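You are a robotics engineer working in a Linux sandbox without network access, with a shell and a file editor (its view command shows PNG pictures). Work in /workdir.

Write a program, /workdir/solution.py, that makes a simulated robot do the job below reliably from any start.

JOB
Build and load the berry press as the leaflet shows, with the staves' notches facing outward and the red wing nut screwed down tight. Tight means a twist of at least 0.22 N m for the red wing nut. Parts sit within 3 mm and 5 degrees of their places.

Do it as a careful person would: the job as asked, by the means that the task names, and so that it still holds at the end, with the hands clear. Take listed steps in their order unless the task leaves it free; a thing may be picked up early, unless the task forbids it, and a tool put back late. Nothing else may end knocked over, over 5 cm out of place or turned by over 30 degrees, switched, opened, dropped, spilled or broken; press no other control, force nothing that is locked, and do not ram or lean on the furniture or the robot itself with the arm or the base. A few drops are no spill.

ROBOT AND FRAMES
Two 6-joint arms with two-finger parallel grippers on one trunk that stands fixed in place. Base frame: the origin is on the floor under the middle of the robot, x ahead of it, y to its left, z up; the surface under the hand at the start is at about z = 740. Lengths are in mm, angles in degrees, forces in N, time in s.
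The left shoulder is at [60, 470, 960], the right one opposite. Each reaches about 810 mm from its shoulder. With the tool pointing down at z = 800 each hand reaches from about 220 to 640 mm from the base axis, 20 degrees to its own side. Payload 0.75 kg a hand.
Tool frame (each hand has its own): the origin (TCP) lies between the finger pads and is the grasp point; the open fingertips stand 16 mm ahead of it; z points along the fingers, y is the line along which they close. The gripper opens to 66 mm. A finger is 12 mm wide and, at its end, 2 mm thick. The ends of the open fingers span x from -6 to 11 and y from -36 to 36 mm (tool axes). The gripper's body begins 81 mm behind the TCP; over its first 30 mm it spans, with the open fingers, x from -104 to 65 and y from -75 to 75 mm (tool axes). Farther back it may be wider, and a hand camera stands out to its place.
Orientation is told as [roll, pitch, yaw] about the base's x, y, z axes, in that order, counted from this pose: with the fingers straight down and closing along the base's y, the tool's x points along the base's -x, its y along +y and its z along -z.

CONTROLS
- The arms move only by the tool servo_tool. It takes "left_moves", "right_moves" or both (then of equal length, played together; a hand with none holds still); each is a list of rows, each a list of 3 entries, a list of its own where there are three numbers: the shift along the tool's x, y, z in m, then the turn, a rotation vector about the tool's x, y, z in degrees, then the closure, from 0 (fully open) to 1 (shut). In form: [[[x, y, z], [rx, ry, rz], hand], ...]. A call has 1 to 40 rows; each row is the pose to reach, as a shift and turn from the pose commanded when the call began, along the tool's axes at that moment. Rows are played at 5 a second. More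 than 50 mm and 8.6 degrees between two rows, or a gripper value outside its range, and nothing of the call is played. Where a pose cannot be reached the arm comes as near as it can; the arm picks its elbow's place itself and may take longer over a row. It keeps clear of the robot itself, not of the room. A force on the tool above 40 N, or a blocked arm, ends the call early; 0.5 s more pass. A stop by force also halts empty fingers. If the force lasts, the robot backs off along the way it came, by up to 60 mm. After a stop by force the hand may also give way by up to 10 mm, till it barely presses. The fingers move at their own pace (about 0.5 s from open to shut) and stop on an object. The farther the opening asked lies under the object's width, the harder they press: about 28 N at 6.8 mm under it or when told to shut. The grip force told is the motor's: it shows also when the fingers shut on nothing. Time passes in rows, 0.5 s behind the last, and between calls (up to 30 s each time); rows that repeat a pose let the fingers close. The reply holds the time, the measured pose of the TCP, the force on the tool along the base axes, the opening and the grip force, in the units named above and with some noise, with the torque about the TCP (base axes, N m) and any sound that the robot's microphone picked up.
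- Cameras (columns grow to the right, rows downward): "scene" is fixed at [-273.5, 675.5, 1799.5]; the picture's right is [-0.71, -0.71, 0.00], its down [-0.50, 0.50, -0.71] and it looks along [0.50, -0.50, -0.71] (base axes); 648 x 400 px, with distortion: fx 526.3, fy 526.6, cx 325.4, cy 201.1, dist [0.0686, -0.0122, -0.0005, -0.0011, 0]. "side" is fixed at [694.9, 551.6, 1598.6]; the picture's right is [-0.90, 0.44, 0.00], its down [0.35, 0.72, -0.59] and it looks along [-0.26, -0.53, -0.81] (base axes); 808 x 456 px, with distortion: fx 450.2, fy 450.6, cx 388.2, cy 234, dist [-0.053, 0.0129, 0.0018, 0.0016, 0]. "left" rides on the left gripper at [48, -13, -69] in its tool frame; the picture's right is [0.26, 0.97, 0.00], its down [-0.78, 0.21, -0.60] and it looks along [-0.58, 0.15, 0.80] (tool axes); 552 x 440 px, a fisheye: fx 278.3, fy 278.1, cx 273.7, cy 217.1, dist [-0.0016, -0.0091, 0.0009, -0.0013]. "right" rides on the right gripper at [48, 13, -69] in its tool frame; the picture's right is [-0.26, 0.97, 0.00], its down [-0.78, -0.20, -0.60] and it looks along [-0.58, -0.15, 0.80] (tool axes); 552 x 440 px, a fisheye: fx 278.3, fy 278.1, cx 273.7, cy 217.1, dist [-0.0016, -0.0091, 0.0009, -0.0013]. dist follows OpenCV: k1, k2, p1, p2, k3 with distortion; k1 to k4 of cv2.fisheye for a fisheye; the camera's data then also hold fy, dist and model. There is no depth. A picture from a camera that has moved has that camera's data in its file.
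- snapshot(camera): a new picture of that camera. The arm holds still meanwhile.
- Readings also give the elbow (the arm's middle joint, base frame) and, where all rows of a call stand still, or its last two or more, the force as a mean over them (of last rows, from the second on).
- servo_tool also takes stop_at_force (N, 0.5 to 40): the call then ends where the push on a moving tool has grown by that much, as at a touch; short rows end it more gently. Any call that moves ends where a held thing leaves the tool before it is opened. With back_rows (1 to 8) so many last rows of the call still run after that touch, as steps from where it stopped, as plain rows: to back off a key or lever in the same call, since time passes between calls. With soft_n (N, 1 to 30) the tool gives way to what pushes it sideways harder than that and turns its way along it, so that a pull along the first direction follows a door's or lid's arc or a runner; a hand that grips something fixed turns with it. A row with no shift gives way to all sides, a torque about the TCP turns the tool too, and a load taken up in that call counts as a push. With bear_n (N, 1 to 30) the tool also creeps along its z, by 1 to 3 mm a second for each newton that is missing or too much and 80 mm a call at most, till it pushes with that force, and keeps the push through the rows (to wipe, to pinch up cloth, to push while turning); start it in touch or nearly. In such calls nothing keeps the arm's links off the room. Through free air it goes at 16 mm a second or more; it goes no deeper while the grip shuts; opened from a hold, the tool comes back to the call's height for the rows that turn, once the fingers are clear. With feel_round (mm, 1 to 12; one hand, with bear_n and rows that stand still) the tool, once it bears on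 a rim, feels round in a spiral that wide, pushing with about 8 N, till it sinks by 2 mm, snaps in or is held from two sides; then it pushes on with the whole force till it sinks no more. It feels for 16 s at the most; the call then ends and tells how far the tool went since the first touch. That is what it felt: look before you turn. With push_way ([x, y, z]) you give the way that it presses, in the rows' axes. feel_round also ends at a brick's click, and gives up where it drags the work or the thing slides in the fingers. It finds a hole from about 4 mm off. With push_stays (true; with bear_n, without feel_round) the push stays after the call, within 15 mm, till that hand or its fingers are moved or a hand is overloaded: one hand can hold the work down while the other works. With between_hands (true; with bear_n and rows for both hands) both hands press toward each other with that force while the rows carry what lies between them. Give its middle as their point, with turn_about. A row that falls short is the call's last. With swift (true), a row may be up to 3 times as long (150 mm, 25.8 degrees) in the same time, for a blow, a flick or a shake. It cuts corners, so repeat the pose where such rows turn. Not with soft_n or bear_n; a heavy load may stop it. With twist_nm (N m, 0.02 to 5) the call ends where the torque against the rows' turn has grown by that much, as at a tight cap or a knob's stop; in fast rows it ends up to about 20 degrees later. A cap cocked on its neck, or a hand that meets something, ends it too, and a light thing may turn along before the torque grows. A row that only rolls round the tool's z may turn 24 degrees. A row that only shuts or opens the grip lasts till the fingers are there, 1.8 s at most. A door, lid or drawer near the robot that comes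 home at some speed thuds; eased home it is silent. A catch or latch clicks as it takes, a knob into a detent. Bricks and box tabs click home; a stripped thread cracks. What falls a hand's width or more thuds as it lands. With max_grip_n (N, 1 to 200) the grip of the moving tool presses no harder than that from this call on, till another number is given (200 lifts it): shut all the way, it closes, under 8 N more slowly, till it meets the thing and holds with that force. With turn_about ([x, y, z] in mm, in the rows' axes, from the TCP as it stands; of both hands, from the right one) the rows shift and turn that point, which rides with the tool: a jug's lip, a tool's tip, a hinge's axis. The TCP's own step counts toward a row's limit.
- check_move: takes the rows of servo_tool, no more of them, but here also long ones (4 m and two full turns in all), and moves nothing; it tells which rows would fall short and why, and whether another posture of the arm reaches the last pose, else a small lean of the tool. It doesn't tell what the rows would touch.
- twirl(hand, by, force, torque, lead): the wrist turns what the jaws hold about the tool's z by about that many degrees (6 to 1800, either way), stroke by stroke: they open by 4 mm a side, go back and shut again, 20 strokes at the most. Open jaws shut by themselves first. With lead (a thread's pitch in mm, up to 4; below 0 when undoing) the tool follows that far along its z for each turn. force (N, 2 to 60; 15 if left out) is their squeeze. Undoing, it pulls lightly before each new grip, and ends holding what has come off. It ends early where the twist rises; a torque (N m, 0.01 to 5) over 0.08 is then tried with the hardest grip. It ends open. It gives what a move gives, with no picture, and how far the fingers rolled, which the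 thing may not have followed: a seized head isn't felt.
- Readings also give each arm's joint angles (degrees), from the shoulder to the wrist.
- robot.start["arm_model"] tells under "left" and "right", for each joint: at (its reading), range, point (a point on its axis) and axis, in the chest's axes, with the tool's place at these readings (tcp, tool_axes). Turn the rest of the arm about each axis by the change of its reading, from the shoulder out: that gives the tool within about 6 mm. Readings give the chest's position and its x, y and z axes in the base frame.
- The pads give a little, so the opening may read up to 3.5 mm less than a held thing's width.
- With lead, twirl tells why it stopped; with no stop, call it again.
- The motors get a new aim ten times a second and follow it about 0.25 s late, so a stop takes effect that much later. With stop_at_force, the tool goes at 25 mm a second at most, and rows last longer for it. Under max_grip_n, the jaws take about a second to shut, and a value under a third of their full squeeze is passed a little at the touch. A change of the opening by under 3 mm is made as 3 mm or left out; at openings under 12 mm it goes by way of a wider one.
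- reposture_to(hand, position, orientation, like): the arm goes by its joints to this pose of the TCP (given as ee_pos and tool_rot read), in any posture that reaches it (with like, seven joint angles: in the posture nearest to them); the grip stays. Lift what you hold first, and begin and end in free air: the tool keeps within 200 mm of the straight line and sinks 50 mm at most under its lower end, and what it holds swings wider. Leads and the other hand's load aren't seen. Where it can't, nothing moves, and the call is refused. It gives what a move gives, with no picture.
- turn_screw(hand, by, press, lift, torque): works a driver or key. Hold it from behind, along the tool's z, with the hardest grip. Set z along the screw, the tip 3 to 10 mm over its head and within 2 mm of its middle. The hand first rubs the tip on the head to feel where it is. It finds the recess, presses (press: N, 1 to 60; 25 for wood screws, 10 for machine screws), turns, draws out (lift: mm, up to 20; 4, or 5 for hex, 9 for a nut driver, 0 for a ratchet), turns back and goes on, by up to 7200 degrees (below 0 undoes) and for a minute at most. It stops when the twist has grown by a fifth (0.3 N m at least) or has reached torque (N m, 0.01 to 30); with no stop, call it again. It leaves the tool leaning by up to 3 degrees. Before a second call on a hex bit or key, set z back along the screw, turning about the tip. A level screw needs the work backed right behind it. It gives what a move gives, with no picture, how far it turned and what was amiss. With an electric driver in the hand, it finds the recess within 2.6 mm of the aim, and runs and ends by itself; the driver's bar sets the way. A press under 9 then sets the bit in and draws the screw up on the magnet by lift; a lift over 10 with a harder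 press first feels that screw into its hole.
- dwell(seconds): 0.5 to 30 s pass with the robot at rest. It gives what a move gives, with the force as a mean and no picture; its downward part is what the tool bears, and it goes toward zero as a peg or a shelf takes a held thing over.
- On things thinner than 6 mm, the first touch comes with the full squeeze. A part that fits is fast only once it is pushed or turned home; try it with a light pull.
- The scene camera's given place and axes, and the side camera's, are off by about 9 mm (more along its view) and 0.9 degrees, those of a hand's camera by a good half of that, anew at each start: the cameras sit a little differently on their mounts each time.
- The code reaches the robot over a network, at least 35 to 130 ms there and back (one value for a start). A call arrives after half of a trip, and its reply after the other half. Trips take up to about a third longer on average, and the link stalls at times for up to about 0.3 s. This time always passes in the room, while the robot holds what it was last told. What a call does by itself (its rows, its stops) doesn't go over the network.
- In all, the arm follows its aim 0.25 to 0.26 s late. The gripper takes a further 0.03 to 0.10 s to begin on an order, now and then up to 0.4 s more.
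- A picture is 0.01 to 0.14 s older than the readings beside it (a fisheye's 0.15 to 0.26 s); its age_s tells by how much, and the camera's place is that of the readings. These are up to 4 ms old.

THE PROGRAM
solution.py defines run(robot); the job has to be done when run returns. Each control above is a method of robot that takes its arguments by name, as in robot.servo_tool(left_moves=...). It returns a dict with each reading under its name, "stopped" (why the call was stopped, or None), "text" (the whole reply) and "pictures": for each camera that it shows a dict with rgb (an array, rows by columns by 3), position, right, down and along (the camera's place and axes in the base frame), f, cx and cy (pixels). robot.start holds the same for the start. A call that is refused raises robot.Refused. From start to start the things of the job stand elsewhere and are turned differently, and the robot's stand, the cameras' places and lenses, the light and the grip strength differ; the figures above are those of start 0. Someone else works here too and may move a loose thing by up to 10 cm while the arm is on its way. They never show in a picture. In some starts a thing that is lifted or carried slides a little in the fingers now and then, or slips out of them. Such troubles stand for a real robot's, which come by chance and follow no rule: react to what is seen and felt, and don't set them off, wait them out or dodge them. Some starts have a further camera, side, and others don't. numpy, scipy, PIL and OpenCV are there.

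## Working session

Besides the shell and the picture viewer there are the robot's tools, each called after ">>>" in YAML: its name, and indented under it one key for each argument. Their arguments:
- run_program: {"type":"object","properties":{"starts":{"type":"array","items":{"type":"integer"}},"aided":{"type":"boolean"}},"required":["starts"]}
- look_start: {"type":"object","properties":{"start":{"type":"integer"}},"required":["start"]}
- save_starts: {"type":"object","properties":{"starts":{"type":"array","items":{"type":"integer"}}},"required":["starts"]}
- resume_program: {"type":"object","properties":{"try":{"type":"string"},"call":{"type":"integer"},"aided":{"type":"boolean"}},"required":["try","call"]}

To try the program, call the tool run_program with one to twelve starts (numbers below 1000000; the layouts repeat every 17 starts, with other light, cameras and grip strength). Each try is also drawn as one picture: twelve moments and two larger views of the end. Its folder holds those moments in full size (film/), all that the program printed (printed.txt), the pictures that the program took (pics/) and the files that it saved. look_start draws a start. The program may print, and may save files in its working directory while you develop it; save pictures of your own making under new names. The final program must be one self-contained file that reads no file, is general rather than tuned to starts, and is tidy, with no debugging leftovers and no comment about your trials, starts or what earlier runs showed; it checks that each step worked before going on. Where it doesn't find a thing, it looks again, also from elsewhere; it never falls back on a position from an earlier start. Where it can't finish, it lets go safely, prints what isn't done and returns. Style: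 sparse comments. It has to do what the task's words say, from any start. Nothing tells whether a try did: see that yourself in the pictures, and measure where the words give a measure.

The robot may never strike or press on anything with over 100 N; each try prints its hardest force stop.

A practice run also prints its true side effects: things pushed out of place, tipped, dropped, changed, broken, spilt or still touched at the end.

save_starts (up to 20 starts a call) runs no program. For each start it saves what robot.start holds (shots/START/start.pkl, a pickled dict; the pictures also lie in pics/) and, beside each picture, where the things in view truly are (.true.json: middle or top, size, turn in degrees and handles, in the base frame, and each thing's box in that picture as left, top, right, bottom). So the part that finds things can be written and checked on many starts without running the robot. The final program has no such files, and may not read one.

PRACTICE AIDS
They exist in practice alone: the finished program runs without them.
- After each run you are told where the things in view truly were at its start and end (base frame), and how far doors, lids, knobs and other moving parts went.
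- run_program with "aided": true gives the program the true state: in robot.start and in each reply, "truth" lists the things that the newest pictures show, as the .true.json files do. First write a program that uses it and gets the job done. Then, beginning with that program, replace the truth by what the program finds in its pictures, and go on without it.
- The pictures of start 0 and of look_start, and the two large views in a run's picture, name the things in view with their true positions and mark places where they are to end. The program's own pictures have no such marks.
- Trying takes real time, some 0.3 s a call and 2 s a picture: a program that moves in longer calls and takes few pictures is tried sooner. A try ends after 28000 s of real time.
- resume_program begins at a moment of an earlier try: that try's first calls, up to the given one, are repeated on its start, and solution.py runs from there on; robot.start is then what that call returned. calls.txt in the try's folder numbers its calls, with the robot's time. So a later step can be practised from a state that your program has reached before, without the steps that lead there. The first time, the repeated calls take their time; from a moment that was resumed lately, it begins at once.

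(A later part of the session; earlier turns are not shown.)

```bash
cd /workdir && cat src/30_view.py src/32_colours.py src/35_fit.py src/37_find.py src/38_calib.py
```

```text
# ---------------------------------------------------------------- pictures

class Lens:
    def __init__(self, pic):
        self.f = np.array([pic['f'], pic.get('fy', pic['f'])])
        self.c = np.array([pic['cx'], pic['cy']])
        self.k = np.asarray(pic.get('dist', np.zeros(5)), float)
        self.fisheye = pic.get('model') == 'fisheye'
        self.size = np.array(pic['rgb'].shape[1::-1])

    def project(self, Q):
        k = self.k
        r = np.hypot(Q[..., 0], Q[..., 1]) + 1e-9
        if self.fisheye:
            a = np.minimum(np.arctan2(r, Q[..., 2]), 1.5)
            m = a * (1 + a ** 2 * (k[0] + a ** 2 * (k[1] + a ** 2 * (k[2] + a ** 2 * k[3]))))
        else:
            a = np.minimum(r / np.maximum(Q[..., 2], 1e-3), 1.5)
            m = a * (1 + a ** 2 * (k[0] + a ** 2 * k[1]))
        return Q[..., :2] * (m / r)[..., None] * self.f + self.c

    def rays(self, uv):
        K = np.array([[self.f[0], 0, self.c[0]], [0, self.f[1], self.c[1]], [0, 0, 1]])
        undistort = cv2.fisheye.undistortPoints if self.fisheye else cv2.undistortPoints
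        xy = undistort(np.asarray(uv, float).reshape(-1, 1, 2), K, self.k).reshape(-1, 2)
        return unit(np.c_[xy, np.ones(len(xy))])

    def inside(self, uv, margin=3):
        ok = (uv > margin).all(-1) & (uv < self.size - 1 - margin).all(-1)
        return ok & (np.linalg.norm((uv - self.c) / self.f, axis=-1) < 1.0) if self.fisheye else ok


def camera_pose(pic):
    T = np.eye(4)
    T[:3, :3] = Rotation.from_matrix(np.array([pic['right'], pic['down'], pic['along']]).T).as_matrix()
    T[:3, 3] = pic['position']
    return T


def sample(image, uv):
    uv = np.asarray(uv, np.float32)
    flat = uv.reshape(-1, 2)
    rows = -(-len(flat) // 1024)
    grid = np.resize(flat, (max(rows, 1), 1024, 2)) if len(flat) else np.zeros((1, 1024, 2), np.float32)
    out = cv2.remap(image, grid, None, cv2.INTER_LINEAR, borderMode=cv2.BORDER_REPLICATE)
    return out.reshape(-1, *image.shape[2:])[:len(flat)].reshape(*uv.shape[:-1], *image.shape[2:])


def above(x, level, soft):
    return np.clip((x - level) / (2 * soft) + 0.5, 0, 1)


def between(x, low, high, soft):
    return above(x, low, soft) - above(x, high, soft)


# Tones are logarithms, counted from the table's colour.
COLOURS = {
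    'green': lambda light, red, blue: above(-red, 0.22, 0.08),
    'dark': lambda light, red, blue: above(-light, 0.5, 0.25),
    'steel': lambda light, red, blue: 0.5 + 0 * light,
    'oak': lambda light, red, blue: above(red, 0.16, 0.05) * above(-blue, 0.1, 0.06),
    'glossy oak': lambda light, red, blue: between(red, 0.13, 0.6, 0.07),
    'tan': lambda light, red, blue: above(red, 0.05, 0.08) * (1 - above(red + blue, 0.42, 0.08)),
    'walnut': lambda light, red, blue: between(red, 0.19, 0.55, 0.05) * between(blue, -0.3, 0.08, 0.05),
    'red': lambda light, red, blue: above(red - blue, 0.4, 0.1) * above(red, 0.55, 0.1),
    'berry': lambda light, red, blue: above(red, 0.08, 0.06) * above(blue - 0.4 * red, 0.03, 0.05),
    'beech': lambda light, red, blue: above(red - blue + 0.17 * np.minimum(light, 0), 0.08, 0.11) * above(-red, -0.21, 0.04),
    'grey': lambda light, red, blue: above(blue - red, 0.11, 0.05) * between(red, -0.2, 0.08, 0.04),
    'table': lambda light, red, blue: between(red, -0.08, 0.1, 0.02) * between(blue, -0.18, 0.11, 0.02) * above(light, -0.9, 0.1),
    'paper': lambda light, red, blue: above(blue - red, 0.16, 0.04) * above(light, -0.5, 0.1),
}


class View:
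    """A picture, with its camera's mount on the tool and the tool's estimated pose."""

    def __init__(self, pic, tool, mount, white=np.zeros(3), own=()):
        self.pic, self.lens = pic, Lens(pic)
        self.tool, self.mount, self.own = tool, mount, list(own)
        logs = np.log(cv2.GaussianBlur(pic['rgb'].astype(np.float32), (0, 0), 0.6) + 10) - np.float32(white)
        r, g, b = np.moveaxis(logs, 2, 0)
        self.tones = np.dstack([(r + g + b) / 3, r - g, b - g])
        self.masks = {}

    @property
    def camera(self):
        return self.tool @ self.mount

    def project(self, P):
        return self.lens.project(apply(inv(self.camera), P))

    def on_level(self, uv, z):
        D = self.lens.rays(uv) @ self.camera[:3, :3].T
        eye = self.camera[:3, 3]
        return eye + D * ((z - eye[2]) / np.minimum(D[:, 2], -1e-3))[:, None]

    def mask(self, colour):
        if colour not in self.masks:
            self.masks[colour] = COLOURS[colour](*np.moveaxis(self.tones, 2, 0)).astype(np.float32)
        return self.masks[colour]

    def clear(self):
        """1 where the picture shows neither the lens's rim nor the hand."""
        if 'clear' not in self.masks:
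            mask = self.lens.inside(np.dstack(np.meshgrid(*map(np.arange, self.lens.size))), 0).astype(np.float32)
            for shape, T, _ in solids(self, []):
                for corners in shape.cover.corners:
                    P = (corners + (corners[:, None] - corners) * np.linspace(0, 1, 6)[:, None, None, None]).reshape(-1, 3)
                    cv2.fillConvexPoly(mask, cv2.convexHull(self.project(apply(T, P)).astype(np.int32)), 0)
            self.masks['clear'] = mask
        return self.masks['clear']


class Body:
    """Shapes whose common pose a fit may change by about sigma, along and about the axes of a pivot."""

    def __init__(self, parts, T, sigma=0.0, held=False, pivot=None, seen=1.0):
        self.parts = [(parts, np.eye(4))] if isinstance(parts, Shape) else parts
        self.held, self.seen, self.prior = held, seen, T
        self.pivot = pivot if pivot is not None else np.eye(4) if held else pose(*T[:3, 3], yaw_of(T))
        self.sigma = np.maximum(np.broadcast_to(sigma, 6), 1e-3)
        self.d = np.zeros(6)
        self.score, self.count, self.spread = 0.0, 0, self.sigma

    @property
    def T(self):
        return self.pivot @ motion(self.d) @ inv(self.pivot) @ self.prior

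    def placed(self, view):
        return view.tool @ self.T if self.held else self.T


def solids(view, bodies):
    return [(shape, body.placed(view) @ at, body.seen) for body in bodies + view.own for shape, at in body.parts]


def covered(eye, P, things):
    hidden = np.zeros(len(P), bool)
    for shape, T, seen in things:
        M = inv(T)
        hidden[~hidden] = (shape if seen else shape.cover).hides(apply(M, eye), apply(M, P[~hidden]))
    return hidden


class Trace:
    """The edge points of one shape that a view shows, and the steps in the picture near them."""

    def __init__(self, view, shape, T, things, cropped=True):
        eye = view.camera[:3, 3]
        E = shape.outline(apply(inv(T), eye))
        E[:, :9] = np.c_[apply(T, E[:, :3]), E[:, 3:6] @ T[:3, :3].T, E[:, 6:9] @ T[:3, :3].T]
        E = E[view.lens.inside(view.project(E[:, :3]))] if cropped else E[np.abs(E[:, 6:9]).sum(1) > 0]
        E = E[~covered(eye, E[:, :3], things)]
        self.colour, self.P, self.uv = shape.colour, E[:, :3], view.project(E[:, :3])
        along = view.project(self.P + 0.1 * E[:, 3:6]) - self.uv
        self.normal = unit(along) @ [[0, 1], [-1, 0]]
        self.normal[((view.project(self.P + 0.1 * E[:, 6:9]) - self.uv) * self.normal).sum(1) < 0] *= -1
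        self.weight = E[:, 9] * np.minimum(1, np.linalg.norm(along, axis=1) / 0.07)
        self.rim = np.abs(E[:, 6:9]).sum(1) > 0
        if self.rim.any():
            beyond = eye + 1500 * view.lens.rays((self.uv + 2.5 * self.normal)[self.rim]) @ view.camera[:3, :3].T
            self.rim[self.rim] = ~covered(eye, beyond, [t for t in things if t[0].colour == shape.colour])

    def search(self, view, reach):
        s = np.arange(-reach - 4, reach + 5.0)
        line = self.uv[:, None] + s[:, None] * self.normal[:, None]
        side = (self.normal @ [[0, 1], [-1, 0]])[:, None] * 1.2
        tones = sum(sample(view.tones, line + k * side) for k in (-1, 0, 1)) / 3
        step = np.linalg.norm((tones[:, 2:] - tones[:, :-2]) * [1.0, 1.5, 1.5], axis=2)
        a, b, c = step[:, 2:-4], step[:, 3:-3], step[:, 4:-2]
        self.place = s[4:-4] + np.clip(0.5 * (a - c) / np.minimum(a - 2 * b + c, -1e-6), -0.5, 0.5)
        self.strength = np.where((b >= a) & (b > c) & (b > 0.025), b ** 2 / (b ** 2 + 0.07 ** 2), 0)
        m = sample(view.mask(self.colour), line)
        inner, outer = (m[:, 1:-7] + m[:, 2:-6]) / 2, (m[:, 6:-2] + m[:, 7:-1]) / 2
        self.strength *= np.where(self.rim[:, None], (0.02 + inner) * (1 - 0.9 * outer), 0.4 * (0.05 + inner * outer))
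        self.strength *= view.lens.inside(line[:, 4:-4], 2)

    def pull(self, view, X, width):
        """How far off the nearby steps lie, how well they match, and how that changes with each point."""
        now = view.project(X)
        miss = self.place - ((now - self.uv) * self.normal).sum(1)[:, None]
        like = self.strength * np.exp(-0.5 * (miss / width) ** 2)
        total = like.sum(1)
        grad = np.stack([((view.project(X + 0.1 * e) - now) * self.normal).sum(1) for e in np.eye(3)], 1) / 0.1
        return (like * miss).sum(1) / (total + 1e-9), total, grad


def fit(view, bodies, tool_sigma=0.0, reach=10, finest=0.8):
    """Moves the bodies and the view's tool pose till the bodies' edges lie on the picture's."""
    hand = Body([], view.tool, tool_sigma, pivot=pose(*view.tool[:3, 3]))
    watched = [b for b in bodies if b.seen]
    free = [hand] + [b for b in watched if b.sigma.max() > 0.01]
    stiffness = np.concatenate([b.sigma ** -2.0 for b in free])
    width = reach / 2
    while True:
        things, traces = solids(view, bodies), []
        for b in watched:
            for shape, at in b.parts:
                trace = Trace(view, shape, b.placed(view) @ at, things)
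                trace.search(view, int(2.5 * width) + 1)
                traces.append((b, trace, apply(inv(b.placed(view)), trace.P)))
        for w in np.maximum(width * np.array([1, 1, 0.8, 0.65, 0.55]), finest):
            H, g = np.diag(stiffness), -stiffness * np.concatenate([b.d for b in free])
            for b in watched:
                b.count = b.matched = 1e-9
            for b, trace, P in traces:
                X = apply(b.placed(view), P)
                miss, total, grad = trace.pull(view, X, w)
                weight = trace.weight * np.where(trace.rim, 1, min(1, (1.5 / w) ** 2))
                trust = weight * total / (total + 0.08)
                b.count, b.matched = b.count + weight.sum(), b.matched + trust.sum()
                trust *= b.seen * np.minimum(1, 0.25 + total) / (4 * min(w, 2.5) ** 2)
                J = np.zeros((len(X), len(g)))
                for i, f in enumerate(free):
                    if f is b or (f is hand and not b.held):
                        G = view.tool @ f.pivot if f.held else f.pivot
                        arm = np.radians(np.cross(X - apply(G, f.d[:3]), grad))
                        J[:, 6 * i:6 * i + 6] = np.c_[grad @ G[:3, :3], arm @ G[:3, :3]] * (1 if f is b else -1)
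                H += J.T @ (J * trust[:, None])
                g += J.T @ (trust * miss)
            for b, step in zip(free, np.linalg.solve(H, g).reshape(-1, 6)):
                b.d = b.d + step
            view.tool = hand.T
        if width <= finest:
            break
        width = max(width * 0.5, finest)
    for b in watched:
        b.score = b.matched / (b.count + 1)
    for b, spread in zip(free, np.sqrt(np.diag(np.linalg.inv(H))).reshape(-1, 6)):
        b.spread = spread
    view.spread, view.knowledge = hand.spread, np.linalg.inv(np.linalg.inv(H)[:6, :6]) - np.diag(stiffness[:6])


def hunt(view, parts, starts, reach):
    """For each start pose, the nearby level shift at which the outline best fences in the parts' colour."""
    colour = parts[0][0].colour
    blur = max(1.0, reach / 12)
    mask = cv2.GaussianBlur(view.mask(colour), (0, 0), blur)
    clear = view.clear()
    grid = np.stack(np.meshgrid(*[np.linspace(-reach, reach, 13)] * 2), -1).reshape(-1, 1, 2)
    found = []
    for T in starts:
        things = [(shape, T @ at, 1) for shape, at in parts]
        traces = [Trace(view, shape, at, things, False) for shape, at, _ in things]
        uv, normal = (np.vstack([getattr(t, name)[t.rim] for t in traces]) for name in ('uv', 'normal'))
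        if len(uv) < 8:
            continue
        every = len(uv) // 120 + 1
        uv, normal = uv[::every] + grid, normal[::every] * 1.8 * blur
        match = ((sample(mask, uv - normal) - sample(mask, uv + normal)) * sample(clear, uv)).mean(1)
        middle = apply(T, parts[0][0].ball()[0])
        moved = view.on_level(view.project(middle) + grid[match.argmax()], middle[2])[0]
        found.append((match.max(), shifted(T, moved - middle)))
    return sorted(found, key=lambda f: -f[0])


def swing(view, body, steps):
    """Starts a body at that one of a grid of motions at which its outline best fences in its colour."""
    shape, frame = body.parts[0][0], view.tool @ body.pivot if body.held else body.pivot
    trace = Trace(view, shape, body.placed(view), solids(view, [body]))
    if trace.rim.sum() < 8:
        return
    every = np.flatnonzero(trace.rim)[::trace.rim.sum() // 150 + 1]
    P, normal, weight = apply(inv(frame), trace.P[every]), trace.normal[every], trace.weight[every]
    mask, D = cv2.GaussianBlur(view.mask(shape.colour), (0, 0), 1.5), np.array(list(product(*steps)), float)
    turns = Rotation.from_rotvec(D[:, 3:], degrees=True).as_matrix()
    uv = view.project(apply(frame, P @ turns.transpose(0, 2, 1) + D[:, None, :3]))
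    match = (sample(mask, uv - 2.5 * normal) - sample(mask, uv + 2.5 * normal)) @ weight / weight.sum()
    body.d = D[np.argmax(match - 0.01 * np.linalg.norm(D / body.sigma, axis=1))]


def span(reach, step):
    return np.arange(-reach, reach + step / 2, step)


def blobs(view, colour, level, least):
    """Where the patches of a colour lie at that level, and their areas in square millimetres."""
    mask = cv2.morphologyEx((view.mask(colour) * view.clear() > 0.5).astype(np.uint8), cv2.MORPH_OPEN, np.ones((3, 3)))
    _, _, stats, middles = cv2.connectedComponentsWithStats(mask)
    found = []
    for pixels, uv in zip(stats[1:, cv2.CC_STAT_AREA], middles[1:]):
        p = view.on_level(uv, level)[0]
        scale = norm(p - view.camera[:3, 3]) / view.lens.f[0]
        if pixels * scale ** 2 > least and pixels > 40 and 120 < p[0] < 800 and abs(p[1]) < 750:
            found.append((p, pixels * scale ** 2, scale))
    return found


def merit(view, body):
    """How well a fitted body matches: its edges, the colour they fence in, and how much of it is in view."""
    things, eye = solids(view, [body]), view.camera[:3, 3]
    steps, shown = [[0]], []
    for shape, T, _ in things[:len(body.parts)]:
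        trace, mask = Trace(view, shape, T, things), view.mask(shape.colour)
        steps.append((sample(mask, trace.uv - 3 * trace.normal) - sample(mask, trace.uv + 3 * trace.normal))[trace.rim])
        uv = view.project(apply(T, shape.skin(6)))
        shown.append((sample(view.clear(), uv) * view.lens.inside(uv)).mean())
    return body.score * np.concatenate(steps).mean() * np.mean(shown)


def spot(view, kind, near=None, within=0.0):
    """Bodies of a kind that the view shows upright on their level, the best first."""
    tool, found = view.tool, []
    for p, area, scale in blobs(view, kind.shape.colour, kind.level + kind.middle[2], 0.35 * kind.radius ** 2):
        if area > 12 * kind.radius ** 2 or scale > 2.0 or (near is not None and norm((p - near)[:2]) > within):
            continue
        starts = [pose(p[0], p[1], kind.level, yaw) for yaw in range(0, kind.period, 15)]
        tried = []
        for match, T in hunt(view, kind.parts, starts, min(0.8 * kind.radius, 50) / scale):
            if match < 0.12 or len(tried) == 3:
                break
            if all(abs(wrap(yaw_of(T) - yaw_of(S), kind.period)) > 35 for S in tried):
                tried.append(T)
                T = hunt(view, kind.parts, [T @ pose(yaw=a) for a in (-6, 0, 6)], 12)[0][1]
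                body = Body(kind.parts, T, (8, 8, 0, 0, 0, 10))
                fit(view, [body], (0, 0, 3, 0.3, 0.3, 0), reach=int(3 + 6 / scale))
                body.merit = merit(view, body)
                view.tool = tool
                found.append(body)
    return sorted(found, key=lambda b: -b.merit)


def floor_plan(views):
    """How near the table's front edge lies, and points of the table where the leaflet or a wall stands."""
    P = np.stack(np.meshgrid(np.arange(120, 900, 6.0), np.arange(-800, 800, 6.0), TABLE), -1)[:, :, 0]
    wood, paper = np.zeros((2, *P.shape[:2]))
    for view in views:
        uv = view.project(P)
        sees = sample(view.clear(), uv) * view.lens.inside(uv) * (np.linalg.norm(P - view.camera[:3, 3], axis=2) < 750)
        wood += sees * sample(view.mask('table'), uv)
        paper += sees * sample(view.mask('paper'), uv)
    bare = cv2.morphologyEx((wood > 0.7).astype(np.uint8), cv2.MORPH_OPEN, np.ones((5, 5)))
    front = np.median(P[0, bare.argmax(1), 0][np.abs(P[:, 0, 1]) < 250]) + 20
    _, labels, stats, _ = cv2.connectedComponentsWithStats(((paper > np.maximum(wood, 0.7)) & (P[..., 0] > 560)).astype(np.uint8))
    walls = ((labels > 0) & (stats[labels, cv2.CC_STAT_AREA] > 300)).astype(np.uint8)
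    return front, P[cv2.morphologyEx(walls, cv2.MORPH_CLOSE, np.ones((9, 9))) > 0]


def sight_base(view, tool_sigma):
    """The best match of the base in a view, as (merit, pose), or None; the view's tool pose is left as it was."""
    tool, best = view.tool, None
    for p, _, scale in blobs(view, 'green', TABLE + FLOOR, 7000):
        found = hunt(view, PRESS[:1], [pose(p[0], p[1], TABLE, yaw) for yaw in range(0, 120, 12)], 40 / scale)
        found = found and hunt(view, PRESS[:1], [found[0][1] @ pose(yaw=yaw) for yaw in range(-12, 13, 4)], 12 / scale)
        for yaw in (0, 120, 240) if found and found[0][0] > 0.1 else ():
            body = Body(PRESS, found[0][1] @ pose(yaw=yaw), (12, 12, 0, 0, 0, 3))
            fit(view, [body], tool_sigma, reach=16)
            view.tool = tool
            if body.score > 0.55 and (best is None or body.score > best[1].score):
                best = (found[0][0] * body.score, body)
    return best and (best[0], best[1].T)


def calibrate(views):
    """The base's pose and both arms' joint offsets that agree with the survey's pictures."""
    loose = (10, 10, 10, 2.5, 2.5, 2.5)
    sightings = [(view, *found) for view in views for found in [sight_base(view, loose)] if found]
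    if not sightings:
        return None, None

    def backing(T):
        return [(view, merit, S) for view, merit, S in sightings
                if norm(S[:3, 3] - T[:3, 3]) < 120 and abs(wrap(yaw_of(S) - yaw_of(T))) < 17]
    sightings = max((backing(T) for _, _, T in sightings), key=lambda group: sum(merit for _, merit, _ in group))
    seen = []
    for view, _, T in sightings:
        fit(view, [Body(PRESS, T)], loose, reach=12)
        scatter = np.linalg.inv(view.knowledge) + np.diag([2, 2, 2, 0.4, 0.4, 0.4]) ** 2
        seen.append((view, inv(T) @ view.tool, np.linalg.cholesky(np.linalg.inv(scatter)).T))

    def unpack(x):
        return pose(x[0], x[1], TABLE, x[2]), dict(zip(SHOULDER, x[3:].reshape(2, 6)))

    def misses(x):
        base, offsets = unpack(x)
        return np.concatenate([weight @ change(forward(view.side, view.q + offsets[view.side]), base @ tool)
                               for view, tool, weight in seen] + [x[3:] / 2])
    T = sightings[0][2]
    return unpack(least_squares(misses, np.r_[T[:2, 3], yaw_of(T), np.zeros(12)], loss='soft_l1', f_scale=2).x)
```

```bash
cd /workdir && cat src/10_geom.py src/15_kin.py src/18_shape.py src/20_shapes.py src/22_base.py src/24_parts.py
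```

```text
from functools import lru_cache, partial
from itertools import product

import numpy as np
import cv2
from scipy.optimize import least_squares
from scipy.spatial import ConvexHull, cKDTree
from scipy.spatial.transform import Rotation

TABLE = 740.0
EX, EY, EZ = np.eye(3)


# ---------------------------------------------------------------- geometry

def unit(v):
    v = np.asarray(v, float)
    return v / (np.linalg.norm(v, axis=-1, keepdims=True) + 1e-12)


def norm(v):
    return float(np.linalg.norm(v))


def wrap(a, period=360.0):
    return (a + period / 2) % period - period / 2


def heading(v):
    return float(np.degrees(np.arctan2(v[1], v[0])))


def polar(angle, r=1.0, z=0.0):
    return np.array([r * np.cos(np.radians(angle)), r * np.sin(np.radians(angle)), z])


def pose(x=0.0, y=0.0, z=0.0, yaw=0.0):
    T = turn(EZ * yaw)
    T[:3, 3] = x, y, z
    return T


def turn(rotvec):
    T = np.eye(4)
    T[:3, :3] = cv2.Rodrigues(np.radians(rotvec))[0]
    return T


def motion(d):
    """Pose from a shift (mm) and a rotation vector (degrees)."""
    T = turn(d[3:])
    T[:3, 3] = d[:3]
    return T


def offset(T):
    return np.r_[T[:3, 3], Rotation.from_matrix(T[:3, :3]).as_rotvec(degrees=True)]


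def inv(T):
    M = np.eye(4)
    M[:3, :3] = T[:3, :3].T
    M[:3, 3] = -T[:3, :3].T @ T[:3, 3]
    return M


def apply(T, P):
    return np.asarray(P, float) @ T[:3, :3].T + T[:3, 3]


def shifted(T, d):
    M = T.copy()
    M[:3, 3] += d
    return M


def yaw_of(T):
    return heading(T[:3, 0])


def lean_of(T):
    return float(np.degrees(np.arccos(np.clip(T[2, 2], -1, 1))))


def gap(A, B):
    """Distance and angle between two poses."""
    d = offset(inv(A) @ B)
    return norm(d[:3]), norm(d[3:])


# ---------------------------------------------------------------- kinematics

SHOULDER = {'left': np.array([60.0, 470.0, 960.0]), 'right': np.array([60.0, -470.0, 960.0])}
DOWN = turn(EY * 180)
UPPER, FORE, HAND = np.array([59.55, 0, 300.0]), 300.0, 199.8
REACH = 590.0


def forward(side, q):
    T = pose(*SHOULDER[side], q[0]) @ turn(EY * q[1]) @ pose(*UPPER) @ turn(EY * q[2]) @ pose(z=FORE, yaw=q[3])
    return T @ turn(EY * q[4]) @ pose(z=HAND, yaw=q[5])


def wrist(side, T):
    return T[:3, 3] - HAND * T[:3, 2] - SHOULDER[side]


def joints(side, T):
    w, upper, bend = wrist(side, T), norm(UPPER), np.arctan2(UPPER[0], UPPER[2])
    elbow = np.arccos(np.clip((w @ w - upper ** 2 - FORE ** 2) / (2 * FORE * upper), -1, 1))
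    lift = np.arctan2(np.hypot(w[0], w[1]), w[2]) - np.arctan2(FORE * np.sin(elbow), upper + FORE * np.cos(elbow))
    q = np.r_[heading(w), np.degrees([lift - bend, elbow + bend])]
    M = (inv(pose(yaw=q[0]) @ turn(EY * (q[1] + q[2]))) @ T)[:3, :3]
    return np.r_[q, heading(M[:, 2]), np.degrees(np.arccos(np.clip(M[2, 2], -1, 1))), heading(M[2] * [-1, 1, 1])]


def change(A, B):
    """Shift and turn from pose A to pose B, along the base axes."""
    return np.r_[B[:3, 3] - A[:3, 3], Rotation.from_matrix(B[:3, :3] @ A[:3, :3].T).as_rotvec(degrees=True)]


def jacobian(side, q):
    T = forward(side, q)
    return np.transpose([change(T, forward(side, q + 0.01 * e)) / 0.01 for e in np.eye(6)])


# ---------------------------------------------------------------- shapes

class Shape:
    """Convex pieces and turned profiles, with points along their edges."""

    def __init__(self, colour=None):
        self.colour, self.cover = colour, self
        self.edges = np.zeros((0, 14))
        self.hulls, self.cones, self.corners, self.faces, self.skins = [], [], [], [], {}

    def add_edges(self, P, T, Na, Nb, crease, weight):
        n = len(P)
        cols = [np.broadcast_to(c, (n, 3)) for c in (P, T, Na, Nb)]
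        self.edges = np.vstack([self.edges, np.c_[(*cols, np.full(n, crease), np.full(n, weight))]])

    def hull(self, points, step=4.0, weight=1.0, sharp=20.0, keep=None):
        points = np.asarray(points, float)
        h = ConvexHull(points)
        self.hulls.append(h.equations[np.unique(h.equations.round(4), axis=0, return_index=True)[1]])
        self.corners.append(points[h.vertices])
        self.faces.extend(points[h.simplices])
        for i, tri in enumerate(h.simplices if weight else []):
            for k, j in enumerate(h.neighbors[i]):
                na, nb = h.equations[i, :3], h.equations[j, :3]
                if j < i or na @ nb > 0.9999:
                    continue
                a, b = points[np.delete(tri, k)]
                n = int(norm(b - a) / step + 0.7)
                if n and (keep is None or keep(a, b)):
                    P = a + np.outer((np.arange(n) + 0.5) / n, b - a)
                    self.add_edges(P, unit(b - a), na, nb, na @ nb < np.cos(np.radians(sharp)), weight)
        return self

    def box(self, x, y, z, at=np.eye(4), **options):
        return self.hull(apply(at, [(a, b, c) for a in x for b in y for c in z]), **options)

    def prism(self, section, x, at=np.eye(4), **options):
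        """A section in y and z, drawn out along x."""
        return self.hull(apply(at, [(a, b, c) for a in x for b, c in section]), **options)

    def lathe(self, profile, centre=(0.0, 0.0), step=4.0, weight=1.0, sharp=20.0, hide=()):
        """A closed profile of (r, z), counterclockwise, turned about an upright axis."""
        prof = np.asarray(profile, float)
        side = unit(np.roll(prof, -1, 0) - prof)
        normals = np.c_[side[:, 1], -side[:, 0]]
        for i, (r, z) in enumerate(prof):
            nxt = prof[(i + 1) % len(prof)]
            if max(r, nxt[0]) > 0:
                self.cones.append([*centre, r, z, *nxt, *normals[i], step, weight])
            if r > 0:
                n = int(2 * np.pi * r / step) + 6
                a = (np.arange(n) + 0.37 * i) * 2 * np.pi / n
                out = np.c_[np.cos(a), np.sin(a), 0 * a]
                P = out * r + [*centre, z]
                na, nb = (out * m[0] + EZ * m[1] for m in (normals[i - 1], normals[i]))
                self.corners.append(P[::max(1, n // 16)])
                if weight and i not in hide:
                    crease = normals[i - 1] @ normals[i] < np.cos(np.radians(sharp))
                    self.add_edges(P, np.cross(EZ, out), na, nb, crease, weight)
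        return self

    def outline(self, eye):
        """Edge points that face the eye: place, direction, outward normal (0 at creases), weight."""
        E = self.edges
        to_eye = unit(eye - E[:, :3])
        fa, fb = (E[:, 6:9] * to_eye).sum(1), (E[:, 9:12] * to_eye).sum(1)
        rim = fa * fb < 0
        ok = rim | ((E[:, 12] > 0) & (np.minimum(fa, fb) > 0))
        rows = [np.c_[E[:, :6], unit(E[:, 6:9] + E[:, 9:12]) * rim[:, None], E[:, 13]][ok]]
        for cx, cy, r0, z0, r1, z1, a, b, step, weight in self.cones:
            e = eye - [cx, cy, 0]
            c = (r0 - b * (e[2] - z0) / a) / np.hypot(e[0], e[1] + 1e-9) if a > 0.3 and weight else 2
            n = int(np.hypot(r1 - r0, z1 - z0) / step + 0.5)
            for s in (-1, 1) if abs(c) < 1 and n else ():
                out = polar(heading(e) + s * np.degrees(np.arccos(c)))
                p0, p1 = out * r0 + [cx, cy, z0], out * r1 + [cx, cy, z1]
                P = p0 + np.outer((np.arange(n) + 0.5) / n, p1 - p0)
                rows.append(np.c_[P, np.tile(np.r_[unit(p1 - p0), out * a + EZ * b, weight], (n, 1))])
        return np.vstack(rows)

    def hides(self, eye, P, slack=0.5):
        """Which of the points lie behind this shape as seen from the eye."""
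        hidden = np.zeros(len(P), bool)
        D = P - eye
        length = np.linalg.norm(D, axis=1)
        D = D / length[:, None]
        mid, size = self.ball()
        along = D @ (mid - eye)
        near = np.flatnonzero((norm(mid - eye) ** 2 - along ** 2 < size ** 2) & (length > along - size))
        D, end, hit = D[near], length[near] - slack, hidden[near]
        with np.errstate(divide='ignore', invalid='ignore'):
            for planes in self.hulls if len(near) else ():
                rate = D @ planes[:, :3].T
                t = -(planes[:, :3] @ eye + planes[:, 3] + 0.05) / rate
                enter, leave = np.where(rate < 0, t, 0).max(1), np.where(rate >= 0, t, 1e9).min(1)
                hit |= enter < np.minimum(leave, end)
            for cx, cy, r0, z0, r1, z1, a, b, _, _ in self.cones if len(near) else ():
                e = eye - [cx, cy, 0]
                if abs(a) < 1e-6:
                    roots = [(z0 - e[2]) / D[:, 2]]
                else:
                    k, m = r0 - b * (e[2] - z0) / a, -b * D[:, 2] / a
                    A, B = (D[:, :2] ** 2).sum(1) - m * m, D[:, :2] @ e[:2] - k * m
                    root = np.sqrt(B * B - A * (e[:2] @ e[:2] - k * k) - 1e-3)
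                    roots = [(-B - root) / A, (-B + root) / A]
                for t in roots:
                    X = e + D * t[:, None]
                    s = (np.hypot(X[:, 0], X[:, 1]) - r0) / (r1 - r0) if abs(a) < 1e-6 else (X[:, 2] - z0) / (z1 - z0)
                    hit |= (t > 0) & (t < end - slack) & (s >= 0) & (s <= 1)
        hidden[near] = hit
        return hidden

    def ball(self):
        if not hasattr(self, 'points'):
            self.points = np.vstack(self.corners)
            self.middle = (self.points.min(0) + self.points.max(0)) / 2
            self.size = np.linalg.norm(self.points - self.middle, axis=1).max() + 2
        return self.middle, self.size

    def skin(self, step):
        """Points all over the surface, about a step apart."""
        if step not in self.skins:
            P = []
            for a, b, c in self.faces:
                n = int(max(norm(a - b), norm(b - c), norm(c - a)) / step * 1.5) + 1
                u, v = np.triu_indices(n + 1)
                P.append(a + np.outer(u, b - c) / n + np.outer(v, c - a) / n)
            for cx, cy, r0, z0, r1, z1, *_ in self.cones:
                for r, z in np.linspace((r0, z0), (r1, z1), int(np.hypot(r1 - r0, z1 - z0) / step) + 2):
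                    a = np.linspace(0, 2 * np.pi, int(2 * np.pi * r / step) + 2)
                    P.append(np.c_[cx + r * np.cos(a), cy + r * np.sin(a), z + 0 * a])
            P = np.vstack(P)
            P = P[np.argsort(-np.linalg.norm(P - self.ball()[0], axis=1))]
            self.skins[step] = P[np.unique(np.floor(P / step), axis=0, return_index=True)[1]]
        return self.skins[step]


def finger_shape(side):
    def points(rows):
        return [(x, side * y, z) for x, y, z in rows]
    blade = [(8.8, 0, 16), (-0.9, 0, 16), (8.8, 2.1, 16), (-0.9, 2.1, 16),
             (20.2, 5.7, -42), (20.2, 27.8, -42), (-25.8, 6.9, -54), (-25.8, 26, -54)]
    shape = Shape('dark').hull(points(blade), step=1.5, sharp=120, keep=lambda a, b: max(a[2], b[2]) > 0)
    swollen = [(x + np.sign(x - 4), y + (1 if i % 2 * (i > 3) or i in (2, 3) else -1), z + 1) for i, (x, y, z) in enumerate(blade)]
    shape.cover = Shape().hull(points(swollen), weight=0)
    knuckle = [(21, -41), (26, -46), (28, -54), (25, -61), (20, -80), (-26, -80), (-27, -52)]
    shape.cover.hull(points([(x, y, z) for x, z in knuckle for y in (4.5, 29)]), weight=0)
    return shape


FINGERS = {side: finger_shape(side) for side in (-1, 1)}


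def fingers(width, **options):
    return [Body(FINGERS[side], pose(y=side * width / 2), **options) for side in (-1, 1)]


def hand_shape(side):
    body = Shape().box((-26, 26), (-76, 76), (-112, -76), weight=0).box((-104, -20), (-24, 24), (-140, -92), weight=0)
    return body.box((25, 68), (side * 3, side * 25), (-95, -66), weight=0).box((-35, 35), (-35, 35), (-235, -110), weight=0)


HANDS = {'left': hand_shape(-1), 'right': hand_shape(1)}


@lru_cache(None)
def hand_cloud(side, width):
    """Points on the gripper's body and its fingers, in the tool's frame."""
    clouds = [HANDS[side].skin(7)]
    for way, finger in FINGERS.items():
        tip, rest = finger.skin(2), finger.cover.skin(5)
        clouds.append(np.vstack([tip[tip[:, 2] > -25], rest[rest[:, 2] <= -25]]) + EY * way * width / 2)
    return np.vstack(clouds)


def base_shape():
    s = Shape('green').lathe([(0, 39.7), (91.6, 39.7), (93.5, 46), (97, 62), (91.5, 62), (91.5, FLOOR), (0, FLOOR)], hide=(5,), sharp=40)
    top, slant = 67.3, np.tan(np.radians(18))
    for k in range(10):
        at = pose(yaw=18 + 36 * k)
        wall = [(77.3, FLOOR), (77.3, top), (72.1, top), (70.2, 64.6), (70.2, FLOOR)]
        s.hull(apply(at, [(r, side * r * slant, z) for side in (-1, 1) for r, z in wall]), sharp=35,
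               keep=lambda a, b: min(a[2], b[2]) > 60 and norm(a - b) > 20)
        lip = [(50.6, FLOOR), (50.6, top), (54.2, top), (55.2, 65.5), (55.2, FLOOR)]
        s.hull(apply(at, [(r, y, z) for y in (-10, 10) for r, z in lip]), sharp=35, keep=lambda a, b: max(a[2], b[2]) > 60)
        wedge = [(59, 3.2, FLOOR), (59, 3.2, 64), (59.6, 2.2, top), (73.4, 7.9, FLOOR), (73.4, 7.9, 64), (73.4, 6.7, top)]
        s.hull(apply(pose(yaw=36 * k), [(r, side * y, z) for side in (-1, 1) for r, y, z in wedge]), sharp=35,
               keep=lambda a, b: min(a[2], b[2]) > 66)
    s.prism([(-9.1, FLOOR), (9.1, FLOOR), (6.4, 57.4), (-6.4, 57.4)], (-46, 46))
    leg = [(105.7, 10, 2.5), (88, 10, 2.5), (76.6, 12.8, 39.7), (50, 12.8, 39.7)]
    for a in (90, 210, 330):
        s.hull(apply(pose(yaw=a), [(r, side * y, z) for side in (-1, 1) for r, y, z in leg]), keep=lambda a, b: min(a[2], b[2]) < 30)
    return s


FLOOR, SPINDLE_TOP = 50.0, 216.0
BASE = base_shape()
SPINDLE = Shape('steel').lathe([(0, 57), (6.9, 57), (6.9, SPINDLE_TOP - 4), (3.9, SPINDLE_TOP), (0, SPINDLE_TOP)], hide=(1,))
PRESS = [(BASE, np.eye(4)), (SPINDLE, np.eye(4))]
SPOUT = Shape().box((-8, 8), (-127, -85), (15, 50), weight=0)


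def arc(r, y, n):
    a = np.degrees(np.arcsin(y / r))
    return [polar(b, r)[:2] for b in np.linspace(a, 180 - a, n)]


def stave_shape():
    trunk = [(a * x, b * y, z) for a in (-1, 1) for b in (-1, 1) for x, y, z in ((13.6, 6.2, 0), (14.5, 7, 5), (14.5, 7, 77.6))]
    tenon = [(14.5, -7, 77.6), (14.5, 1.6, 77.6), (14.5, 1.6, 90), (13.3, -1.8, 95), (13.3, -6.8, 95), (14.5, -7, 90)]
    s = Shape('oak').hull(trunk, step=2, sharp=40)
    return s.hull([(a * x, y, z) for a in (-1, 1) for x, y, z in tenon], step=2, sharp=40)


def hoop_shape(Ri=67, Ro=73, H=16, L=91.5, lw=10.2, Rc=68.5, zc=7):
    s = Shape('green').lathe([(Rc, 0), (Ro, 0), (Ro, H), (Ri, H), (Ri, zc)], sharp=50)
    for side in (-1, 1):
        s.box((side * (Ro - 1), side * L), (-lw, lw), (0, H), step=2.5)
    return s


def bag_shape(R=48.5, y0=11.5, H=62, zc=55, Rt=46, yt=12.8, zb=9.3, Rb=44.7):
    rings = ((Rb, y0 + 1, 0), (R, y0, zb), (R, y0, zc), (Rt, yt, H))
    return Shape('berry').hull([(x, y - 29.5, z) for r, flat, z in rings for x, y in arc(r, flat, 17)], step=3, sharp=80)


def board_shape(R=53, H=13.7, ky=28, kr=7.8, kb=5.8, kh=40, y0=0.3, hr=9):
    s = Shape('beech')
    outer, inner = arc(R, y0, 25), arc(hr, y0, 5)
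    for k in range(4):
        s.hull([(x, y - 26.5, z) for x, y in outer[6 * k:6 * k + 7] + inner[k:k + 2] for z in (0, H)], step=3, sharp=40,
               keep=lambda a, b: norm(a - b) < 30 or max(a[1], b[1]) < -26)
    return s.lathe([(0, H), (kb, H), (kr, kh), (0, kh)], centre=(0, ky - 26.5), step=2, hide=(1,))


def block_shape(a=12, b=28, H=36):
    return Shape('walnut').box((-a, a), (-b, b), (0, H), step=2.5)


def plate_shape(R=37.6, t=5.5, rb=15.8, H=19.5, rh=7.6):
    s = Shape('grey').lathe([(rh, t - 0.5), (R, t - 0.5), (R, t), (rb, t), (rb, H), (rh, H)], step=2.5, hide=(0,))
    return s.lathe([(rh, 0), (R - 1, 0), (R - 1, t - 1), (rh, t - 1)], weight=0)


def nut_shape(R=16.6, H=24.8, rh=6.7, L=44.5, t=5.3, z0=5.4, z1=24.4, ze=13.8, xe=33):
    s = Shape('red').lathe([(rh, 0), (R, 0), (R, H), (rh, H)], step=2.5)
    for side in (-1, 1):
        s.hull([(side * x, y, z) for y in (-t, t) for x, z in ((14, z0), (xe, z0), (L, ze), (L, z1), (14, z1))], step=2.5, sharp=50)
    return s


class Kind:
    """A kind of part, or a group of them: shape, the turn after which it looks the same, and its level as supplied."""

    def __init__(self, name, shape, period, level=TABLE, slots=(np.eye(4),)):
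        self.name, self.shape, self.period, self.level = name, shape, period, level
        self.parts = [(shape, at) for at in slots]
        corners = np.vstack([apply(at, np.vstack(shape.corners)) for at in slots])
        self.middle = (corners.min(0) + corners.max(0)) / 2
        self.radius = np.linalg.norm(corners - self.middle, axis=1).max()


BAG = Kind('pulp bag', bag_shape(), 360, TABLE + 4)
STAVE = Kind('stave', stave_shape(), 360, TABLE + 8)
HOOP = Kind('hoop', hoop_shape(), 180)
BOARD = Kind('half board', board_shape(), 360)
BLOCK = Kind('block', block_shape(), 180)
PLATE = Kind('plate', plate_shape(), 15)
NUT = Kind('wing nut', nut_shape(), 180)
BAG_PAIR = Kind('tray', BAG.shape, 180, BAG.level, [pose(yaw=a) @ pose(y=35) for a in (0, 180)])
STAVE_ROWS = Kind('rack', STAVE.shape, 360, STAVE.level, [pose(x, y) for y in (30, -30) for x in range(-88, 89, 44)])
RACK = Kind('rack', Shape().box((-117, 117), (-47, 47), (-8, 11), weight=0), 180)
TRAY = Kind('tray', Shape().box((-68, 68), (-77, 77), (-4, 12), weight=0), 180)
```

```bash
cd /workdir; cat build.py; cat dev/harness.py; cat dev/sv.py; cat dev/plantest.py; ls runs; ls dev
```

```text
"""build.py [final | RUN CALL] [extra.py]"""
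import sys,glob,re
src=''.join(open(f).read() for f in sorted(glob.glob('/workdir/src/*.py'))); a=sys.argv[1:]
if a[:1]==['final']:
    src=''.join(l for l in src.splitlines(True) if not l.rstrip().endswith('#D'))
else:
    if a and a[-1].endswith('.py'): src+='\n'+open(a.pop()).read()
    h=open('/workdir/dev/harness.py').read()
    if a: h=h.replace('RESUME = None','RESUME = %r'%('%s/ck/%s.pkl'%(glob.glob('/workdir/runs/%s*'%a[0])[0],a[1])))
    src+=h
compile(src,'solution.py','exec'); open('/workdir/solution.py','w').write(src); print(src.count('\n'),'lines')


# ---------------------------------------------------------------- dev harness
import pickle as _pk, time as _time, os as _os, traceback as _tb, sys as _sys
np.set_printoptions(precision=1, suppress=True, linewidth=200)
RESUME = None
_S = dict(calls=0, pics=0, t0=_time.time(), log=None, rec=None, clock=0, shows=0)
def log(*a):
    if _S['log'] is None: _S['log'] = open('log.txt', 'w')
    print('[%d %.0f]' % (_S['calls'], _S['clock']), *['%.2f' % x if isinstance(x, (float, np.floating)) else x for x in a], file=_S['log'], flush=True)
def show(view, bodies):
    _os.makedirs('ov', exist_ok=True); B = list(bodies.values()); th = solids(view, B)
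    a = (255 * (view.pic['rgb'][:, :, ::-1] / 255.) ** .7).astype(np.uint8); a = cv2.resize(a, None, fx=2, fy=2, interpolation=cv2.INTER_CUBIC)
    for b in B:
        for s, at in b.parts if b.seen else ():
            t = Trace(view, s, b.placed(view) @ at, th)
            for u, r in zip(t.uv, t.rim): cv2.circle(a, tuple((((u + .5) * 2 - .5) * 16).astype(int).tolist()), 14, (0, 255, 255) if b.held else (0, 0, 255) if r else (255, 0, 255), -1, cv2.LINE_AA, 4)
    _S['shows'] += 1; cv2.imwrite('ov/%03d_%d.jpg' % (_S['calls'], _S['shows']), a[::-1, ::-1], [1, 85])
class _Pk(_pk.Pickler):
    def persistent_id(s, o):
        if isinstance(o, _Rec): return ('robot',)
        if isinstance(o, Kind): return ('kind', [k for k, v in globals().items() if v is o][0])
        if isinstance(o, Seat): return ('seat', list(SEATS).index(o.kind), SEATS[o.kind].index(o))
    def reducer_override(s, o):
        if type(o) in (Arm, Thing): return (dict, (), None, None, iter([('__cls', type(o).__name__)] + list(o.__dict__.items())))
        return NotImplemented
def mark(b, name):
    _os.makedirs('ck', exist_ok=True); log('MARK', name, 'real %.0f' % (_time.time() - _S['t0']))
    _Pk(open('ck/%d.pkl' % _S['calls'], 'wb')).dump(b.__dict__)
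def revive(b):
    _S['b'] = b
    if not RESUME: return b
    class U(_pk.Unpickler):
        def persistent_load(s, p): return b.arms['left'].robot if p[0] == 'robot' else globals()[p[1]] if p[0] == 'kind' else SEATS[list(SEATS)[p[1]]][p[2]]
    memo = {}
    def back(o):
        if id(o) in memo: return memo[id(o)]
        if isinstance(o, dict) and '__cls' in o:
            x = memo[id(o)] = object.__new__(globals()[o['__cls']]); x.__dict__.update({k: back(v) if k != 'reply' else v for k, v in o.items() if k != '__cls'}); return x
        if isinstance(o, dict): return {k: back(v) for k, v in o.items()}
        return [back(v) for v in o] if isinstance(o, list) else o
    d = U(open(RESUME, 'rb')).load(); b.__dict__.update(back(d)); _S['calls'] = int(RESUME.split('/')[-1][:-4]); return b
class _Rec:
    def __init__(s, r): s.r, s.start, s.Refused = r, r.start, r.Refused; s.f = open('rec.pkl', 'wb'); _pk.dump({k: v for k, v in r.start.items() if k != 'pictures'}, s.f)
    def __getattr__(s, name):
        def call(**kw):
            try: out = getattr(s.r, name)(**kw)
            except s.Refused as e: log('REFUSED', name, e); _pk.dump((name, kw, None), s.f); raise
            _S['calls'] += 1; _S['clock'] = out.get('clock', _S['clock'])
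            keep = dict(out)
            if out.get('pictures'): keep['pictures'] = {k: dict(p, rgb=cv2.imencode('.png', p['rgb'])[1]) for k, p in out['pictures'].items()}
            keep['call'] = _S['calls']; _pk.dump((name, kw, keep), s.f); s.f.flush()
            if name == 'snapshot' and _S.get('b'): _os.makedirs('ck', exist_ok=True); _Pk(open('ck/%d.pkl' % _S['calls'], 'wb')).dump(_S['b'].__dict__)
            if 'sound' in out['text'].lower() or 'hear' in out['text'].lower(): log('SOUND', [l for l in out['text'].split('\n') if 'sound' in l.lower() or 'hear' in l.lower()])
            return out
        return call
_run = run
def run(robot):
    try: _run(_Rec(robot))
    except Exception: log(_tb.format_exc()); print(_tb.format_exc().split('\n')[-2][:100])
    log('END real %.0f' % (_time.time() - _S['t0']))
from replay import *
import replay
def survey_views(run):
    """builder after the survey and its views"""
    d=sorted(glob.glob('/workdir/runs/%s*'%run))[0]; last=[int(l[1:].split()[0]) for l in open(d+'/log.txt') if 'MARK survey' in l][0]
    b=state(run,last); V=[]; q={}
    for c in range(1,last+1):
        name,kw,o=calls(run)[c]
        if name=='snapshot': V.append(b.arms[kw['camera']].view(o['pictures'][kw['camera']],q[kw['camera']],66))
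        else:
            for s,a in b.arms.items(): a.note(o); q[s]=a.q
    calls.cache_clear(); return b,V
if __name__=='__main__':
    L=[]
    for run in sys.argv[1:]:
        b,V=survey_views(run)
        for i,v in enumerate(V):
            f=spot(v,BOARD)
            if f: print(run,i,v.side,[(x.T[:2,3].round().tolist(),round(yaw_of(x.T)),round(x.score,2),round(x.merit,2)) for x in f[:4]])
        for i in (6,7):
            v=V[i]; L+=[draw(v.pic['rgb'],[],s=1,label=run+' %d'%i),cv2.cvtColor((v.mask('beech')[::-1,::-1]*255).astype(np.uint8),cv2.COLOR_GRAY2BGR)]
    out(L,4,s=.5)
"""plantest.py [v] layouts...  dry planner; scenes cached in tmp/scenes"""
import data
from replay import *
import replay,time
VERB=len(sys.argv)>2 and sys.argv[1]=='v'
if not VERB: replay.log=lambda *a:0
def keep(b,n):
    os.makedirs('/workdir/tmp/scenes',exist_ok=True); name=lambda k:[n for n,v in globals().items() if v is k][0]
    pickle.dump((b.base,b.front,b.walls,[(name(t.kind),t.T) for t in b.things],[(name(t.kind),t.T) for t in b.fixtures]),open('/workdir/tmp/scenes/%d.pkl'%n,'wb'))
def scene(n):
    b=Builder(Fake); f='/workdir/tmp/scenes/%d.pkl'%n
    if not os.path.exists(f):
        V,B,Bt=data.calviews(n); b.base=B; b.front,b.walls=floor_plan(V)
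        for k in (HOOP, STAVE, BAG, NUT, PLATE, BLOCK, BOARD): b.gather(V,k)
        keep(b,n)
    b.base,b.front,b.walls,th,fx=pickle.load(open(f,'rb')); b.things,b.fixtures=[[Thing(globals()[k],T) for k,T in L] for L in (th,fx)]
    return b
def dry(b,n):
    t0=time.time(); a=b.awkwardness(b.base[:3,3]); cl=[]
    for _ in range(6):
        side,s,h=b.better_place()
        if s is None: break
        if h: m=b.clearing(h[0],s); cl.append(h[0].kind.name); h[0].T=m[4]
        else: b.base=shifted(b.base,s); cl.append('%s%d'%(side[0],norm(s)))
    o=['%d %s awk %.1f>%.1f D %d/%d'%(n,cl,a,b.awkwardness(b.base[:3,3]),*[norm((b.base[:3,3]-x)[:2]) for x in SHOULDER.values()])]
    for kind,seats in SEATS.items():
        seats = sorted(seats, key=lambda s: -norm((b.base @ s.at)[:3, 3] - SHOULDER['left'])); o.append('|'+kind.name[-5:])
        for k,seat in enumerate(seats):
            for _ in range(4):
                if any(t.seat is seat for t in b.things): break
                th=[t for t in b.of(kind) if t.seat not in seats[:k]]
                m=th and b.plan(th,seat)
                if not m: o.append('FAIL'); break
                thing,arm,g,T,goal,there=m; thing.T,thing.seat=goal,there
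                o.append('%s%d%s%s'%(arm.side[0],lean_of(T@g.T@DOWN)+.5,'T' if kind is STAVE and g.cost else '','' if there is seat else '>'))
    print(*o,'%.0fs'%(time.time()-t0),flush=True)
if __name__=='__main__':
  for n in map(int,sys.argv[1+VERB:]): dry(scene(n),n)
002_start13
003_start0
004_start0
005_start0
006_start0
007_start0
008_start0
009_start0
010_start0
010_start12
010_start7
011_start0
011_start1
011_start2
011_start3
011_start4
011_start5
011_start6
011_start7
011_start8
012_start0
013_start0
014_start0
015_start0
016_start0
017_start0
017_start5
017_start6
018_start0
018_start10
018_start11
018_start12
018_start13
018_start14
018_start15
018_start16
018_start9
an1.py
an2.py
b1.py
b2.py
b3.py
base.pkl
base1.py
base2.py
c1.py
c2.py
cal1.pkl
cal1.py
cal2.py
calrun.py
cam.py
cl.py
crops.py
d1.py
d2.py
d3.py
data.py
ed.py
f1.py
f2.py
f3.py
h1.py
harness.py
jl.py
lay.py
lib0.py
m1.py
m2.py
m3.py
mont.py
ov.py
p3.py
parts1.py
parts2.py
pick1.py
plantest.py
pt2.py
pv.py
rec.py
rect.py
replay.py
s1.py
sfit.py
shapefit.py
st1.py
sv.pkl
sv.py
t1.py
tools.py
top.py
```

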